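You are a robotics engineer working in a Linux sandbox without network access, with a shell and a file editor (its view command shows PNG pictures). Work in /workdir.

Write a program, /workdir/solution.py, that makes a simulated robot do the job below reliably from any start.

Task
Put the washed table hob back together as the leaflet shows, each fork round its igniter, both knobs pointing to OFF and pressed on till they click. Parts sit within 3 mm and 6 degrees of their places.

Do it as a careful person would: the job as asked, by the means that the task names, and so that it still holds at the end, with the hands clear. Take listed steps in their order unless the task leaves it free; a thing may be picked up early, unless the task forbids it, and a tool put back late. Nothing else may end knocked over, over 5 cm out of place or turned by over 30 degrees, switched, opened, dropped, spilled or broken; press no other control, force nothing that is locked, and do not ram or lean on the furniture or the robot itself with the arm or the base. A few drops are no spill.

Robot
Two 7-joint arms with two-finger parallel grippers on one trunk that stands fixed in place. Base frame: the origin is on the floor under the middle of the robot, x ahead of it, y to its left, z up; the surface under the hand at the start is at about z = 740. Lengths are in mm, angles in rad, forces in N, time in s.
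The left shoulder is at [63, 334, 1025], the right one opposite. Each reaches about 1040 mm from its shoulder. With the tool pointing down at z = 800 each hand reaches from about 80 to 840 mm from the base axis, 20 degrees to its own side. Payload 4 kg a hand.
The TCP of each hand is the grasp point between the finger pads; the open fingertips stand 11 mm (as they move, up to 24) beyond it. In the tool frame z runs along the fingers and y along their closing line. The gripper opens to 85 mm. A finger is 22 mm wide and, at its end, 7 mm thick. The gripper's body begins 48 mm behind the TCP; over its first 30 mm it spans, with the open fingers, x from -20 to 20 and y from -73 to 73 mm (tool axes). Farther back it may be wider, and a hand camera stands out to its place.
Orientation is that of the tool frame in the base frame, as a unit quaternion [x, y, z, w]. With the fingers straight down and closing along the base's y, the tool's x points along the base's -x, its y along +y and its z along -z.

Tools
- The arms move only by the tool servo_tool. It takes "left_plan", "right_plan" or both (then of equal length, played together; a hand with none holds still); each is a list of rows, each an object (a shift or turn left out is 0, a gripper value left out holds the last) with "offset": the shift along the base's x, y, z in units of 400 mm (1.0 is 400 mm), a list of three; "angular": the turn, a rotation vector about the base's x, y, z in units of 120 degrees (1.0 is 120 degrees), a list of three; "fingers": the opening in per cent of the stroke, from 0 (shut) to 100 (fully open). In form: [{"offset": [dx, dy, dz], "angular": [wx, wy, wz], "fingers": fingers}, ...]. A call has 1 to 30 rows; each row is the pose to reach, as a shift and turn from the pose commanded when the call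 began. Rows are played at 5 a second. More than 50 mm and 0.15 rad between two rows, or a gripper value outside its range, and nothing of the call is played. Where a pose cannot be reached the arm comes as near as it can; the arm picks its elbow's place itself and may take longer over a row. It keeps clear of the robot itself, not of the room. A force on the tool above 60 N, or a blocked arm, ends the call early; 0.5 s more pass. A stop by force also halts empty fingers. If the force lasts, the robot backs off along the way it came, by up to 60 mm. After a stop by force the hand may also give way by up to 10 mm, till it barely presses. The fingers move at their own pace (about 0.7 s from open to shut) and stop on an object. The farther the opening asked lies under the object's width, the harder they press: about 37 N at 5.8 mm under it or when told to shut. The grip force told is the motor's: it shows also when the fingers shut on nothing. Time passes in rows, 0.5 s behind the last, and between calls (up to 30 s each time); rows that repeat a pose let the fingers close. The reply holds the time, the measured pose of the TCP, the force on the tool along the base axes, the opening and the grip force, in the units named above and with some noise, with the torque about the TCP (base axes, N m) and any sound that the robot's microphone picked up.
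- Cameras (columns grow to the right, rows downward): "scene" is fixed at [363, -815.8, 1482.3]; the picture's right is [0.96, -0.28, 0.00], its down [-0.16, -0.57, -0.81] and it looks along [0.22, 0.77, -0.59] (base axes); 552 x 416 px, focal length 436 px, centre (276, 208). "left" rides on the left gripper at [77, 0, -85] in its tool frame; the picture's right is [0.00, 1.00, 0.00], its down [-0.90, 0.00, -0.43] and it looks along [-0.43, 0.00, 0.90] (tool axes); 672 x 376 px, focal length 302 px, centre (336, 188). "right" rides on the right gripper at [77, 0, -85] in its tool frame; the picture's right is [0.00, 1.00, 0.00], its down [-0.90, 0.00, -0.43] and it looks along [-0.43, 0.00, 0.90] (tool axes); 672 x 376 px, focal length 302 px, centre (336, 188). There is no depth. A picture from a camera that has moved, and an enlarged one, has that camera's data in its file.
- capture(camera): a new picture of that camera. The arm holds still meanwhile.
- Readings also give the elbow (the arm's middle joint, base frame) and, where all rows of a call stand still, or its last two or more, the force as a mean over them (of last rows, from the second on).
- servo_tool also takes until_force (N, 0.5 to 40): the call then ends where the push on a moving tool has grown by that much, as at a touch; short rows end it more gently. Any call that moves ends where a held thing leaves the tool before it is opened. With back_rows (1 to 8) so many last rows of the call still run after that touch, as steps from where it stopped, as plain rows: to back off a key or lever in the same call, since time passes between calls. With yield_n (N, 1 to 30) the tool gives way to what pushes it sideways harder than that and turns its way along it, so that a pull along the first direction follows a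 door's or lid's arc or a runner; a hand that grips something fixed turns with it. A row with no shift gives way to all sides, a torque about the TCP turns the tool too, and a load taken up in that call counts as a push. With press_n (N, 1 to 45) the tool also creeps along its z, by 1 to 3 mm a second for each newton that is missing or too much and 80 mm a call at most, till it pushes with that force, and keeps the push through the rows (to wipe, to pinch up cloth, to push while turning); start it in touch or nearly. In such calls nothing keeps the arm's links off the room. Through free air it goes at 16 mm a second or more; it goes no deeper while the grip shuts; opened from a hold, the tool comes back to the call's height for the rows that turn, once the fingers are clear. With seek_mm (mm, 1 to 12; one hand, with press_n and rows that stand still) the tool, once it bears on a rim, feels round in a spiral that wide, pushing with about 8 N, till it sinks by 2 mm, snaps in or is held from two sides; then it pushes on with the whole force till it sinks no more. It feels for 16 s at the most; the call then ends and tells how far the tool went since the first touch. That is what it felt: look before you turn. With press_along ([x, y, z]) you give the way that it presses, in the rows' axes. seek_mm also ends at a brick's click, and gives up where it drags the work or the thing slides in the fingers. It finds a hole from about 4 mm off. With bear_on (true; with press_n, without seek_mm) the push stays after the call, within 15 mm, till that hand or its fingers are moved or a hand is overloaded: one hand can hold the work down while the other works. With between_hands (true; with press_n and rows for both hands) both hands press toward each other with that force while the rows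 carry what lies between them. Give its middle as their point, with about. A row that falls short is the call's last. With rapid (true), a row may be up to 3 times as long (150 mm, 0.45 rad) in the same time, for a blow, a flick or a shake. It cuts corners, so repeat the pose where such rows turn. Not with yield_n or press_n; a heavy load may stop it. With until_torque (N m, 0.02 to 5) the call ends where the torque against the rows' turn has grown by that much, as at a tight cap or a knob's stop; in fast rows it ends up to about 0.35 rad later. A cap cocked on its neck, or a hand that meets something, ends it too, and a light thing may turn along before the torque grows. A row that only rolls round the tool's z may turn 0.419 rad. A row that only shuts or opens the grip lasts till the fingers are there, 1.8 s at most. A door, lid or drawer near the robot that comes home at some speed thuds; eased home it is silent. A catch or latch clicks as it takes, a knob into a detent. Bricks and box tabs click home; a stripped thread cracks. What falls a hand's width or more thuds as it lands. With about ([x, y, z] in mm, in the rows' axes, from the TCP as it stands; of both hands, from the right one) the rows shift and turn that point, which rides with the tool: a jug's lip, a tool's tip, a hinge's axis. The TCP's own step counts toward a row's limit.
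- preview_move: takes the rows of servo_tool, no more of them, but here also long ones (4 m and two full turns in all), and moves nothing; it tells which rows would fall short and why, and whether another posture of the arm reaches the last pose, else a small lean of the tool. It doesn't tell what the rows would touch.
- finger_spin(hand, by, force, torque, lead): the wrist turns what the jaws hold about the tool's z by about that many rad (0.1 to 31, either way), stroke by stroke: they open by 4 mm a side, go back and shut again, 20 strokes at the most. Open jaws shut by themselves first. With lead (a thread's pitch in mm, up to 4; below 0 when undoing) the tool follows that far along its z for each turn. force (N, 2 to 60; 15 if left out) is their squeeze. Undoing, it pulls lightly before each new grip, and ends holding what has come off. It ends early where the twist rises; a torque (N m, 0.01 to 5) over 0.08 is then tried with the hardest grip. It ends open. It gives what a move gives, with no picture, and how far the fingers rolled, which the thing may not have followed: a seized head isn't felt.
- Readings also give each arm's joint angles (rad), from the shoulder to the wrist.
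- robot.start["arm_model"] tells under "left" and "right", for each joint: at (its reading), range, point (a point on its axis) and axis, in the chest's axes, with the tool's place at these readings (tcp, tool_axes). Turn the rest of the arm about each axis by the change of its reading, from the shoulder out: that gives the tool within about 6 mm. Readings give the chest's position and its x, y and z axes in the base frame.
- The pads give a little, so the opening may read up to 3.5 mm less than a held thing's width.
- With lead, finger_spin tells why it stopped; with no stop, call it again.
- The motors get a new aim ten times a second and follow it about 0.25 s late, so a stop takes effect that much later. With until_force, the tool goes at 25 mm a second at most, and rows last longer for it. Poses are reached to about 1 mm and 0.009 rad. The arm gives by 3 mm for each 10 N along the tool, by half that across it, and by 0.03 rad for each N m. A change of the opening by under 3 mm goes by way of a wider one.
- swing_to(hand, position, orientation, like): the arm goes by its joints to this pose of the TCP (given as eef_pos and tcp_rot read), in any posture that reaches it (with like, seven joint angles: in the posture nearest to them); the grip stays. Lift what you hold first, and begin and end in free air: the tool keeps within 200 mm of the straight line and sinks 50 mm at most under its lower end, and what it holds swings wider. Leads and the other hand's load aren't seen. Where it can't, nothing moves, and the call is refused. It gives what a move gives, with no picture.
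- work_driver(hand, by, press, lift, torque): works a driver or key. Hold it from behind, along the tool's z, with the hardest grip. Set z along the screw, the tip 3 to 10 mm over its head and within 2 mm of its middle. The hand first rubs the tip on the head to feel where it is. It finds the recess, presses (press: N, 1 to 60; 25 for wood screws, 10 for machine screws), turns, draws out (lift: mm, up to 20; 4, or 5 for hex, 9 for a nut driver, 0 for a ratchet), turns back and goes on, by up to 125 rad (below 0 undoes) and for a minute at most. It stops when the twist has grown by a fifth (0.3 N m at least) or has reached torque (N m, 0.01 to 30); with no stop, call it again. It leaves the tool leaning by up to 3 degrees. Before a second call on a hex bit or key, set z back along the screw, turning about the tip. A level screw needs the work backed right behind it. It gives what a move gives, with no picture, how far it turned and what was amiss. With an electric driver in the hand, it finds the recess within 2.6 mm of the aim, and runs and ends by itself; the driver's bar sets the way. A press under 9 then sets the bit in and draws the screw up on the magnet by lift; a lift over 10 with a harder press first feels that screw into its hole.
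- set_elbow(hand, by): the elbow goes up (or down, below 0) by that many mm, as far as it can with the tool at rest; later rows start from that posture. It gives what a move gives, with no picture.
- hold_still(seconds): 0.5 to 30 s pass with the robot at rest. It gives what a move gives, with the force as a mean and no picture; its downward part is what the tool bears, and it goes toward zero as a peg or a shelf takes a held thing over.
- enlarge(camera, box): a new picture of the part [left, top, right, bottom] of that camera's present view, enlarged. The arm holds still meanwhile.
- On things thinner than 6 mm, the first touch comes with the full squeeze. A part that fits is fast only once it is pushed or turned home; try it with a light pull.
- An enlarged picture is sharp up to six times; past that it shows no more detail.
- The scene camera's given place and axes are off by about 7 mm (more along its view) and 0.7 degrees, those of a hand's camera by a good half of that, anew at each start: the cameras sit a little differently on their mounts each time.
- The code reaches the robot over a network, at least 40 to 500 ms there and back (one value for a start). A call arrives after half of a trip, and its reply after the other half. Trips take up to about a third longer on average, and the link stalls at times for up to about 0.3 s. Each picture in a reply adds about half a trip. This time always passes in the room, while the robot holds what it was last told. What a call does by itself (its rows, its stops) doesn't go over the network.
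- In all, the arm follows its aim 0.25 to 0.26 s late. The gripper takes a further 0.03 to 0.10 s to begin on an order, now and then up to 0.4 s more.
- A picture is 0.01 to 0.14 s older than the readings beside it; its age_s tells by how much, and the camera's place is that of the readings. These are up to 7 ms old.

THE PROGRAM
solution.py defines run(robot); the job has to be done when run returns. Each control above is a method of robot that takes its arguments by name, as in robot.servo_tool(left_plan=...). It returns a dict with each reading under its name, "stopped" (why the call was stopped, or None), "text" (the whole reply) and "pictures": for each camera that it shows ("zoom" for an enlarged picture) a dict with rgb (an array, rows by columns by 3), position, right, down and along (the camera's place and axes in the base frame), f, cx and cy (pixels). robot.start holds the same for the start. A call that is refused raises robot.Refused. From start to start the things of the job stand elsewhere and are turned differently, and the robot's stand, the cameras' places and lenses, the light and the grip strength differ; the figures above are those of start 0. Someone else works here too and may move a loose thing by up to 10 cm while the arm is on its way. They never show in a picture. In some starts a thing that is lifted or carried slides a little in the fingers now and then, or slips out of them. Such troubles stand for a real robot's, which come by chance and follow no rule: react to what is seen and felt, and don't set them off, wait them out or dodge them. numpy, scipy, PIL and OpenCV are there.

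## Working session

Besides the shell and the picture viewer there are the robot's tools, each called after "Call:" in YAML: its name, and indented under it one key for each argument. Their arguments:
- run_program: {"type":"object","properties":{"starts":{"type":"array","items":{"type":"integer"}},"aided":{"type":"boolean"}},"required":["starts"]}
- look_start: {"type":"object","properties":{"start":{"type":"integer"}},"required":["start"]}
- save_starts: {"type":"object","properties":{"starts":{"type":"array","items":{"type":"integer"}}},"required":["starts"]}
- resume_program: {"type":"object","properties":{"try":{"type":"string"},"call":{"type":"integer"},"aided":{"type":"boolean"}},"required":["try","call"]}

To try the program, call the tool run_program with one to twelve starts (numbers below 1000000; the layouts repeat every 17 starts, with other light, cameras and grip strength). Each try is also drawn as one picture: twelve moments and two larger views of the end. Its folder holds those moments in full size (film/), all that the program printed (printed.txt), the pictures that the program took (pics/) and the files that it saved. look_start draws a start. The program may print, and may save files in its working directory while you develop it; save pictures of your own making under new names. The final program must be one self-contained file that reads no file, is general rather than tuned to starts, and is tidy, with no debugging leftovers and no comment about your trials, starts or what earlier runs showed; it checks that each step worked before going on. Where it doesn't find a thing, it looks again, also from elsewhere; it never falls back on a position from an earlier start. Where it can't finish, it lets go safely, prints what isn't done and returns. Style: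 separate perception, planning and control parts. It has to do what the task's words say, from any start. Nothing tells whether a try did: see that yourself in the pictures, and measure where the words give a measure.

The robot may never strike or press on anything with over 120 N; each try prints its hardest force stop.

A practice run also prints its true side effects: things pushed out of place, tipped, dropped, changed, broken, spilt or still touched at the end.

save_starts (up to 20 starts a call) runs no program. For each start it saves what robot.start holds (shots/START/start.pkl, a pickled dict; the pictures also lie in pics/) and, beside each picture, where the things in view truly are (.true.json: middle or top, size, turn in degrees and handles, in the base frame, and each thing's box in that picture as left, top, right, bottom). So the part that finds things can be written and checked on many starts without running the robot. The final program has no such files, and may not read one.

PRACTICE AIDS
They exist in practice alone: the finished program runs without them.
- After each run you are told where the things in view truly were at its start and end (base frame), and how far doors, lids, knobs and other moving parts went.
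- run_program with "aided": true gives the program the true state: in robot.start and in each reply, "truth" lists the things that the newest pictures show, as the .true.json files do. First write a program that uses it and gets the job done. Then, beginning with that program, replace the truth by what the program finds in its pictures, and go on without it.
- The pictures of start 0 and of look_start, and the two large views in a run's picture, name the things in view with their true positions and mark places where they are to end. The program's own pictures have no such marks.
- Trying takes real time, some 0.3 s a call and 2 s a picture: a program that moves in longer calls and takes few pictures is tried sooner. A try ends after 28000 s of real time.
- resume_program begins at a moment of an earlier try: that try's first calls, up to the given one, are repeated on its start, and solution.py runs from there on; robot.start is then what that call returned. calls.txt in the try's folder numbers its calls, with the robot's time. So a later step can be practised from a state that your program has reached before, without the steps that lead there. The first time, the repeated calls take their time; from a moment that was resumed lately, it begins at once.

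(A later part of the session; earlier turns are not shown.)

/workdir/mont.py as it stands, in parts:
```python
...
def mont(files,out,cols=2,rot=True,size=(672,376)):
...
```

```bash
cd /workdir; ls; cat base.py; cat kin.py; cat mont.py; cat solution.py
```

```text
base.py
data
geo.py
geo2.py
geo3.py
geo4.py
head.py
kin.py
mont.py
pics
runs
shots
solution.py
start0
v
import numpy as np, pickle
from scipy.spatial.transform import Rotation as Rot
R1 = Rot.from_quat([1,0,0,0])
def ori(yaw=0,lean=0,roll=0):
    return Rot.from_euler('ZYX',[yaw,-lean,roll],degrees=True)*R1
class Arm:
    def __init__(s,robot,hand):
        s.r=robot; s.h=hand; s.sg=1 if hand=='left' else -1; s.upd(robot.start)
    def upd(s,r):
        s.last=r
        s.p=np.array(r[s.h+'_eef_pos']); s.R=Rot.from_quat(r[s.h+'_tcp_rot']); s.w=r[s.h+'_grip_width']; s.F=np.array(r[s.h+'_force']); s.q=np.array(r[s.h+'_joint angles'])
        yaw,l,s.roll=(s.R*R1.inv()).as_euler('ZYX',degrees=True)
        s.az=np.degrees(np.arctan2(s.p[1]-330*s.sg,s.p[0]-60))
        g=s.az-s.sg*np.degrees(s.q[6]); s.yaw=g+(yaw-g+180)%360-180
        s.lean=-l
        return r
    def move(s,p,yaw=None,lean=None,roll=0,f=None,step=40,astep=6.5,hold=0,quiet=False,**kw):
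        p=np.array(p,float); yaw=s.yaw if yaw is None else yaw; lean=s.lean if lean is None else lean
        for _ in range(4):
            d=p-s.p
            n=int(max(1,np.ceil(np.linalg.norm(d)/step),np.ceil(np.linalg.norm([yaw-s.yaw,lean-s.lean,roll-s.roll])/astep)))
            m=min(n,30-hold)
            rows=[dict(offset=list(d*k/n/400),angular=list((ori(s.yaw+(yaw-s.yaw)*k/n,s.lean+(lean-s.lean)*k/n,s.roll+(roll-s.roll)*k/n)*s.R.inv()).as_rotvec()/np.radians(120))) for k in range(1,min(m,22)+1)]
            m=len(rows)
            rows+= [dict(rows[-1]) for _ in range(hold)]
            if f is not None:
                for r in rows: r['fingers']=f/85*100
            r=s.upd(s.r.servo_tool(**{s.h+'_plan':rows},**kw))
            if m==n or r['stopped']: break
        if not quiet: print(s.h,'->',p.round(1),round(yaw),round(lean),'err',(s.p-p).round(1),round(s.yaw-yaw,1),round(s.lean-lean,1),'q',s.q.round(2),'w',s.w,'F',s.F,(r['stopped'] or '')[:40])
        return r
    def grip(s,f,n=5):
        r=s.upd(s.r.servo_tool(**{s.h+'_plan':[dict(fingers=f/85*100)]*n}))
        print('grip',s.w,r[s.h+'_gripper_force'],s.F)
        return r
    def look(s,target,dist,yaw=0,lean=0,**kw):
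        R=ori(yaw,lean)
        c=np.array(target,float)-dist*R.apply([-0.432,0,0.902])
        return s.move(c-R.apply([77,0,-85]),yaw,lean,**kw)
    def zoom(s,P,size):
        c=s.p+s.R.apply([77,0,-85]); d=s.R.inv().apply(np.array(P,float)-c)
        z=d@[-0.432,0,0.902]; u=336+302*d[1]/z; v=188+302*(d@[-0.902,0,-0.432])/z
        h=max(size*302/z/2,32); w=h
        box=[int(max(0,u-w)),int(max(0,v-h)),int(min(672,u+w)),int(min(376,v+h))]
        return s.r.enlarge(camera=s.h,box=box)['pictures']['zoom']
import numpy as np, pickle
from scipy.spatial.transform import Rotation as Rot
from scipy.optimize import least_squares
def rotm(a,t):
    K=np.array([[0,-a[2],a[1]],[a[2],0,-a[0]],[-a[1],a[0],0]])
    return np.eye(3)+np.sin(t)*K+(1-np.cos(t))*K@K
class Kin:
    def __init__(s,st,hand):
        m=st['arm_model'][hand]
        s.at=np.array(m['at']); s.rng=np.array(m['range']); 
        c=np.array(st['chest position'])
        s.pt=np.array(m['point'])+c; s.ax=np.array(m['axis']); s.ax/=np.linalg.norm(s.ax,axis=1)[:,None]
        s.tcp=np.array(m['tcp'])+c; s.R=np.array(m['tool_axes']).T
    def fk(s,q,full=False):
        R=np.eye(3); t=np.zeros(3); P=[];A=[]
        for i in range(7):
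            P.append(R@s.pt[i]+t);A.append(R@s.ax[i])
            Ri=rotm(s.ax[i],q[i]-s.at[i]); ti=s.pt[i]-Ri@s.pt[i]
            t=R@ti+t; R=R@Ri
        if full: return R@s.tcp+t,R@s.R,np.array(P),np.array(A)
        return R@s.tcp+t,R@s.R
    def ik(s,p,R,q0):
        def f(q):
            a,B=s.fk(q)
            return np.r_[a-p,300*Rot.from_matrix(B@R.T).as_rotvec(),0.5*(q-q0)]
        r=least_squares(f,np.clip(q0,s.rng[:,0]+1e-3,s.rng[:,1]-1e-3),bounds=(s.rng[:,0],s.rng[:,1]))
        return r.x,np.linalg.norm(r.fun[:6])
if __name__=='__main__':
    for i in range(17):
        st=pickle.load(open(f'shots/{i}/start.pkl','rb'))
        print(i,st['left_joint angles'],st['right_joint angles'])
    st=pickle.load(open(f'shots/0/start.pkl','rb'))
    for h in ['left','right']:
        k=Kin(st,h)
        p,R,P,A=k.fk(np.zeros(7),True)
        print(h,p.round(1),R.round(2));print(P.round(1));print(A.round(3))
import cv2,glob,numpy as np,sys
def mont(files,out,cols=2,rot=True,size=(672,376)):
    im=[]
    for x in files:
        i=cv2.imread(x) if isinstance(x,str) else x
        if rot: i=cv2.rotate(i,cv2.ROTATE_180)
        s=min(size[0]/i.shape[1],size[1]/i.shape[0])
        i=cv2.resize(i,None,fx=s,fy=s,interpolation=cv2.INTER_CUBIC if s>1 else cv2.INTER_AREA)
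        c=np.zeros((size[1],size[0],3),np.uint8); c[:i.shape[0],:i.shape[1]]=i[:size[1],:size[0]]
        if isinstance(x,str): cv2.putText(c,x.split('/')[-1][:-4],(3,12),0,0.45,(0,255,255),1)
        im.append(c)
    while len(im)%cols: im.append(np.zeros_like(im[0]))
    cv2.imwrite(out,np.vstack([np.hstack(im[i:i+cols]) for i in range(0,len(im),cols)]))
if __name__=='__main__':
    f=sorted(glob.glob(sys.argv[1]))[int(sys.argv[2]):int(sys.argv[3])]
    mont(f,sys.argv[4],int(sys.argv[5]) if len(sys.argv)>5 else 2)
import numpy as np, pickle
from scipy.spatial.transform import Rotation as Rot
R1 = Rot.from_quat([1,0,0,0])
def ori(yaw=0,lean=0,roll=0):
    return Rot.from_euler('ZYX',[yaw,-lean,roll],degrees=True)*R1
class Arm:
    def __init__(s,robot,hand):
        s.r=robot; s.h=hand; s.sg=1 if hand=='left' else -1; s.upd(robot.start)
    def upd(s,r):
        s.last=r
        s.p=np.array(r[s.h+'_eef_pos']); s.R=Rot.from_quat(r[s.h+'_tcp_rot']); s.w=r[s.h+'_grip_width']; s.F=np.array(r[s.h+'_force']); s.q=np.array(r[s.h+'_joint angles'])
        yaw,l,s.roll=(s.R*R1.inv()).as_euler('ZYX',degrees=True)
        s.az=np.degrees(np.arctan2(s.p[1]-330*s.sg,s.p[0]-60))
        g=s.az-s.sg*np.degrees(s.q[6]); s.yaw=g+(yaw-g+180)%360-180
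        s.lean=-l
        return r
    def move(s,p,yaw=None,lean=None,roll=0,f=None,step=40,astep=6.5,hold=0,quiet=False,**kw):
        p=np.array(p,float); yaw=s.yaw if yaw is None else yaw; lean=s.lean if lean is None else lean
        for _ in range(4):
            d=p-s.p
            n=int(max(1,np.ceil(np.linalg.norm(d)/step),np.ceil(np.linalg.norm([yaw-s.yaw,lean-s.lean,roll-s.roll])/astep)))
            m=min(n,30-hold)
            rows=[dict(offset=list(d*k/n/400),angular=list((ori(s.yaw+(yaw-s.yaw)*k/n,s.lean+(lean-s.lean)*k/n,s.roll+(roll-s.roll)*k/n)*s.R.inv()).as_rotvec()/np.radians(120))) for k in range(1,min(m,22)+1)]
            m=len(rows)
            rows+= [dict(rows[-1]) for _ in range(hold)]
            if f is not None:
                for r in rows: r['fingers']=f/85*100
            r=s.upd(s.r.servo_tool(**{s.h+'_plan':rows},**kw))
            if m==n or r['stopped']: break
        if not quiet: print(s.h,'->',p.round(1),round(yaw),round(lean),'err',(s.p-p).round(1),round(s.yaw-yaw,1),round(s.lean-lean,1),'q',s.q.round(2),'w',s.w,'F',s.F,(r['stopped'] or '')[:40])
        return r
    def grip(s,f,n=5):
        r=s.upd(s.r.servo_tool(**{s.h+'_plan':[dict(fingers=f/85*100)]*n}))
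        print('grip',s.w,r[s.h+'_gripper_force'],s.F)
        return r
    def look(s,target,dist,yaw=0,lean=0,**kw):
        R=ori(yaw,lean)
        c=np.array(target,float)-dist*R.apply([-0.432,0,0.902])
        return s.move(c-R.apply([77,0,-85]),yaw,lean,**kw)
    def zoom(s,P,size):
        c=s.p+s.R.apply([77,0,-85]); d=s.R.inv().apply(np.array(P,float)-c)
        z=d@[-0.432,0,0.902]; u=336+302*d[1]/z; v=188+302*(d@[-0.902,0,-0.432])/z
        h=max(size*302/z/2,32); w=h
        box=[int(max(0,u-w)),int(max(0,v-h)),int(min(672,u+w)),int(min(376,v+h))]
        return s.r.enlarge(camera=s.h,box=box)['pictures']['zoom']
ext=lambda w:np.interp(w,[0,20,34,46,58,70,85],[24.1,24,23.2,21.6,19.3,16,11])
e=lambda a:np.array([np.cos(np.radians(a)),np.sin(np.radians(a))])
def run(robot):
    L=Arm(robot,'left'); Rr=Arm(robot,'right')
    D=[(h,'start',robot.start['pictures'][h],85) for h in ('left','right')]
    T={(t['name'],tuple(t['centre'])):t for t in robot.start['truth']}
    def shot(a,tag):
        r=robot.capture(camera=a.h); D.append((a.h,tag,r['pictures'][a.h],a.w))
        for t in r['truth']: T[(t['name'],tuple(t['centre']))]=t
    hob=[t for t in T.values() if t['name']=='table hob'][0]
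    def cam(a,c,yaw,lean,tag):
        a.move(np.array(c)-ori(yaw,lean).apply([77,0,-85]),yaw,lean,hold=1,quiet=True); shot(a,tag)
    Rr.move([300,-450,1020],0,0,quiet=True)
    for a,y in ((L,380),(Rr,-180)):
        cam(a,[560,y,1160],0,0,'s'); cam(a,[620,y,1160],0,28,'s')
        hy=hob['centre'][1]+a.sg*100; hx=hob['centre'][0]
        y=hy if a is L else min(hy,0)
        az=np.degrees(np.arctan2(y-330*a.sg,hx-160))
        cam(a,[hx-100,y,1040],az,35,'c')
        cam(a,[hx-190,y+80,1010],az+100,0,'c')
        cam(a,[hx-190,y-80,1010],az-100,0,'c')
        cam(a,[hx-180,y,950],az,10,'c')
        a.move([300,450*a.sg,1020],0,0,quiet=True)
    pickle.dump((D,list(T.values())),open('survey.pkl','wb'))
```

```bash
cd /workdir; cat geo.py; ls runs | tail -30; cat shots/0/pics/000_left.true.json | head -80; cat shots/0/pics/000_left.json
```

```text
import pickle,cv2,numpy as np
from scipy.spatial.transform import Rotation as Rot
from scipy.optimize import least_squares
from scipy import ndimage as ndi
D,T=pickle.load(open('data/geo6.pkl','rb'))
def cam(pic,c):
    A=np.array([pic['right'],pic['down'],pic['along']]); U,_,V=np.linalg.svd(A); A=U@V
    return Rot.from_rotvec(c[:3]).as_matrix()@A, pic['position']+c[3:6]@A
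def proj(pic,c,P):
    A,o=cam(pic,c); d=(np.atleast_2d(P)-o)@A.T
    return np.c_[pic['cx']+pic['f']*d[:,0]/d[:,2],pic['cy']+pic['f']*d[:,1]/d[:,2]]
def jet(pic):
    im=cv2.GaussianBlur(pic['rgb'].astype(np.float32),(0,0),1)
    y=(im[...,0]+im[...,1])/2-im[...,2]
    c=np.log((im[...,0]+8)/(im[...,2]+8))
    w=np.zeros_like(c); w[140:260,280:400]=1
    m=(c>0.9)*w
    lab,n=ndi.label(m); k=np.argmax(ndi.sum(m,lab,range(1,n+1)))+1
    m=ndi.binary_dilation(lab==k,iterations=3)
    lo=np.median(y[ndi.binary_dilation(m,iterations=2)&~m]); hi=np.percentile(y[lab==k],60)
    ww=np.clip((y-lo)/(hi-lo),0,1)*m
    v,u=ndi.center_of_mass(ww>0.5)
    return np.array([u+0.5,v+0.5]),(ww>0.5).sum()
if __name__=='__main__':
    obs=[(0 if d[0]=='cupL' else 1,d[1],jet(d[1])) for d in D[:12]]
    print([o[2][1] for o in obs])
    def f(x): return np.concatenate([proj(p,x[:6],x[6+3*k:9+3*k])[0]-j[0] for k,p,j in obs])
    r=least_squares(f,np.r_[np.zeros(6),660,190,785,650,-10,785])
    print(np.degrees(r.x[:3]),r.x[3:6],r.x[6:].reshape(2,3)); print(r.fun.round(1))
    C=np.linalg.inv(r.jac.T@r.jac)*np.mean(r.fun**2); print(np.sqrt(np.diag(C)).round(4))
    np.save('data/c6.npy',r.x)
    for d in D[:3]:
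        R=Rot.from_quat(d[3]); print(R.inv().apply(d[1]['position']-d[2]),R.inv().apply([d[1]['right'],d[1]['down'],d[1]['along']]).round(4), d[1]['cx'],d[1]['cy'])
002_start1
003_start0
004_start0
005_start0
006_start0
007_start6
008_start6
009_start1
010_start3
010_start6
011_start6
012_start6
013_start1
014_start1
015_start6
016_start1
016_start10
016_start16
016_start2
016_start5
016_start8
{"time_s": 0.0, "things": [{"name": "table hob", "centre": [728.0, 141.0, 780.0], "size": [400.0, 270.0, 80.0], "yaw": -94.0, "tilt": 0, "foot_top_z": [740.0, 820.0], "box": [6, 193, 342, 360]}, {"name": "drip pan", "centre": [565.0, 579.0, 745.0], "size": [155.0, 155.0, 10.0], "yaw": -157.0, "tilt": 0, "foot_top_z": [740.0, 750.0], "box": [461, 120, 588, 232]}, {"name": "large burner head", "centre": [494.0, 402.0, 751.0], "size": [58.0, 69.0, 23.0], "yaw": -83.0, "tilt": 0, "foot_top_z": [740.0, 763.0], "box": [362, 94, 413, 156]}, {"name": "large flame ring", "centre": [355.0, 361.0, 745.0], "size": [58.0, 58.0, 11.0], "yaw": -172.0, "tilt": 0, "foot_top_z": [740.0, 751.0], "box": [328, 0, 379, 17]}, {"name": "large flame cover", "centre": [431.0, 128.0, 747.0], "size": [60.0, 60.0, 14.0], "yaw": -37.0, "tilt": 0, "foot_top_z": [740.0, 754.0], "box": [104, 36, 166, 96]}, {"name": "pan support", "centre": [826.0, 529.0, 770.0], "size": [174.0, 174.0, 60.0], "yaw": 48.0, "tilt": 0, "foot_top_z": [740.0, 800.0], "box": [396, 284, 465, 376]}, {"name": "drip pan", "centre": [432.0, -181.0, 745.0], "size": [155.0, 155.0, 10.0], "yaw": -132.0, "tilt": 0, "foot_top_z": [740.0, 750.0]}, {"name": "small burner head", "centre": [499.0, 280.0, 751.0], "size": [46.0, 63.0, 23.0], "yaw": -137.0, "tilt": 0, "foot_top_z": [740.0, 763.0], "box": [256, 107, 305, 155]}, {"name": "small flame ring",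 "centre": [503.0, 28.0, 745.0], "size": [46.0, 46.0, 11.0], "yaw": -157.0, "tilt": 0, "foot_top_z": [740.0, 751.0], "box": [47, 112, 95, 152]}, {"name": "small flame cover", "centre": [363.0, 233.0, 747.0], "size": [48.0, 48.0, 14.0], "yaw": -115.0, "tilt": 0, "foot_top_z": [740.0, 754.0], "box": [200, 0, 249, 21]}, {"name": "pan support", "centre": [846.0, -251.0, 770.0], "size": [174.0, 174.0, 60.0], "yaw": 23.0, "tilt": 0, "foot_top_z": [740.0, 800.0], "box": [0, 300, 43, 376]}, {"name": "hob knob", "centre": [348.0, 496.0, 754.0], "size": [36.0, 36.0, 28.0], "yaw": 102.0, "tilt": 0, "foot_top_z": [740.0, 768.0]}, {"name": "hob knob", "centre": [693.0, -148.0, 754.0], "size": [36.0, 36.0, 28.0], "yaw": -65.0, "tilt": 0, "foot_top_z": [740.0, 768.0], "box": [0, 247, 18, 275]}]}{"position": [412.5, 343.7, 1094.6], "right": [-0.0015, 1.0, 0.0006], "down": [0.9021, 0.0012, 0.4314], "along": [0.4314, 0.0012, -0.9021], "f": 301.9, "cx": 336.0, "cy": 188.0, "age_s": 0.027}
```

```bash
cd /workdir; cat > sv.py <<'E'
import pickle,sys,mont,cv2
for s in sys.argv[1:]:
    D,T=pickle.load(open(f'runs/016_start{s}/survey.pkl','rb'))
    ims=[cv2.cvtColor(d[2]['rgb'],cv2.COLOR_RGB2BGR) for d in D]
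    mont.mont(ims[:8],f'v/sv{s}a.png',2,False); mont.mont(ims[8:],f'v/sv{s}b.png',2,False)
E
python sv.py 1 2 5 8 10 16
```

```text
(no output)
```

View /workdir/v/sv2a.png

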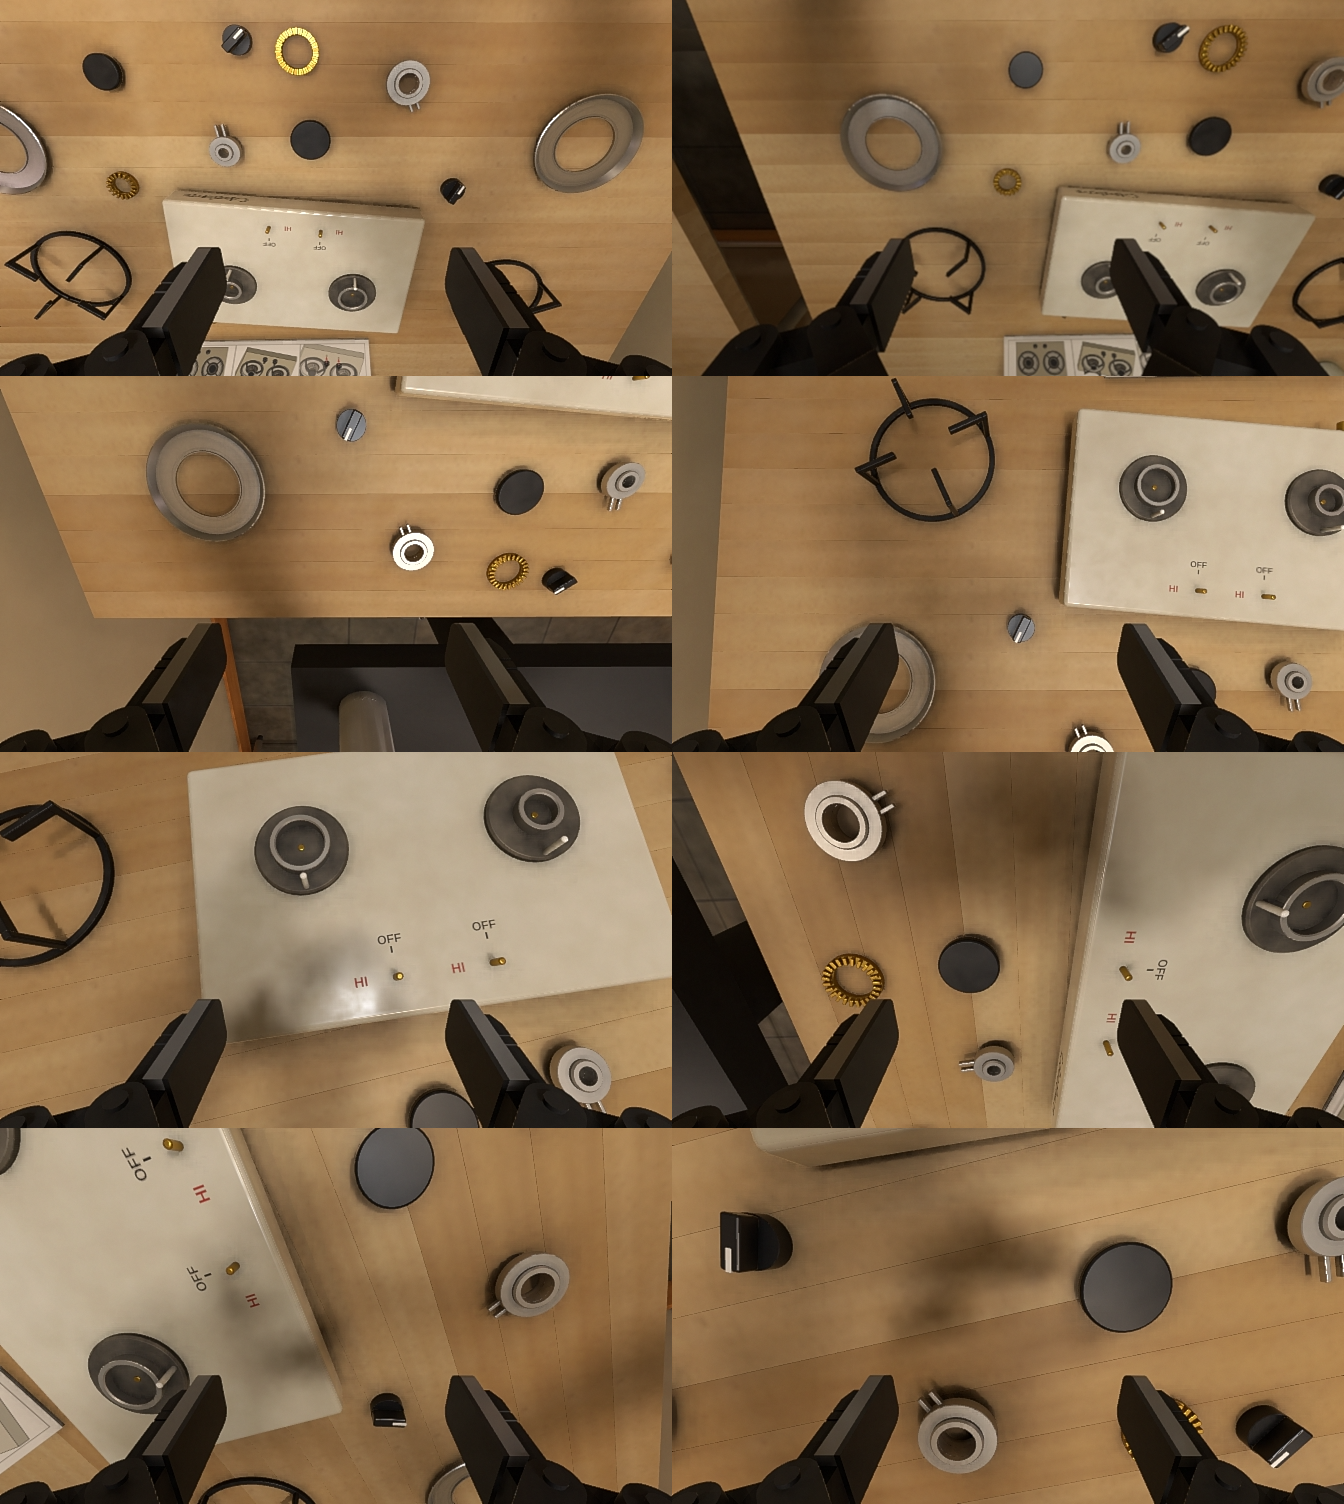

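```bash
cd /workdir; cat > zv.py <<'E'
import pickle,cv2,numpy as np,mont
D,T=pickle.load(open('data/geo6.pkl','rb'))
print([d[0] for d in D])
ims=[]
for n in ['large burner head','large flame ring','large flame cover','hob knob','drip pan','pan support']:
    k=[d for d in D if d[0]==n][:4]
    for d in k[1:4]:
        im=cv2.cvtColor(d[1]['rgb'],cv2.COLOR_RGB2BGR)[:,118:554]
        ims.append(im)
mont.mont(ims,'v/z.png',6,False,(290,250))
E
python zv.py
```

```text
['cupL', 'cupL', 'cupL', 'cupL', 'cupL', 'cupL', 'cupS', 'cupS', 'cupS', 'cupS', 'cupS', 'cupS', 'spin', 'spin', 'spin', 'spin', 'spin', 'spin', 'hob', 'hob', 'hob', 'hob', 'large burner head', 'large burner head', 'large burner head', 'large burner head', 'small burner head', 'small burner head', 'small burner head', 'small burner head', 'large flame ring', 'large flame ring', 'large flame ring', 'large flame ring', 'small flame ring', 'small flame ring', 'small flame ring', 'small flame ring', 'large flame cover', 'large flame cover', 'large flame cover', 'large flame cover', 'small flame cover', 'small flame cover', 'small flame cover', 'small flame cover', 'hob knob', 'hob knob', 'hob knob', 'hob knob', 'drip pan', 'drip pan', 'drip pan', 'drip pan', 'pan support', 'pan support', 'pan support', 'pan support']
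```

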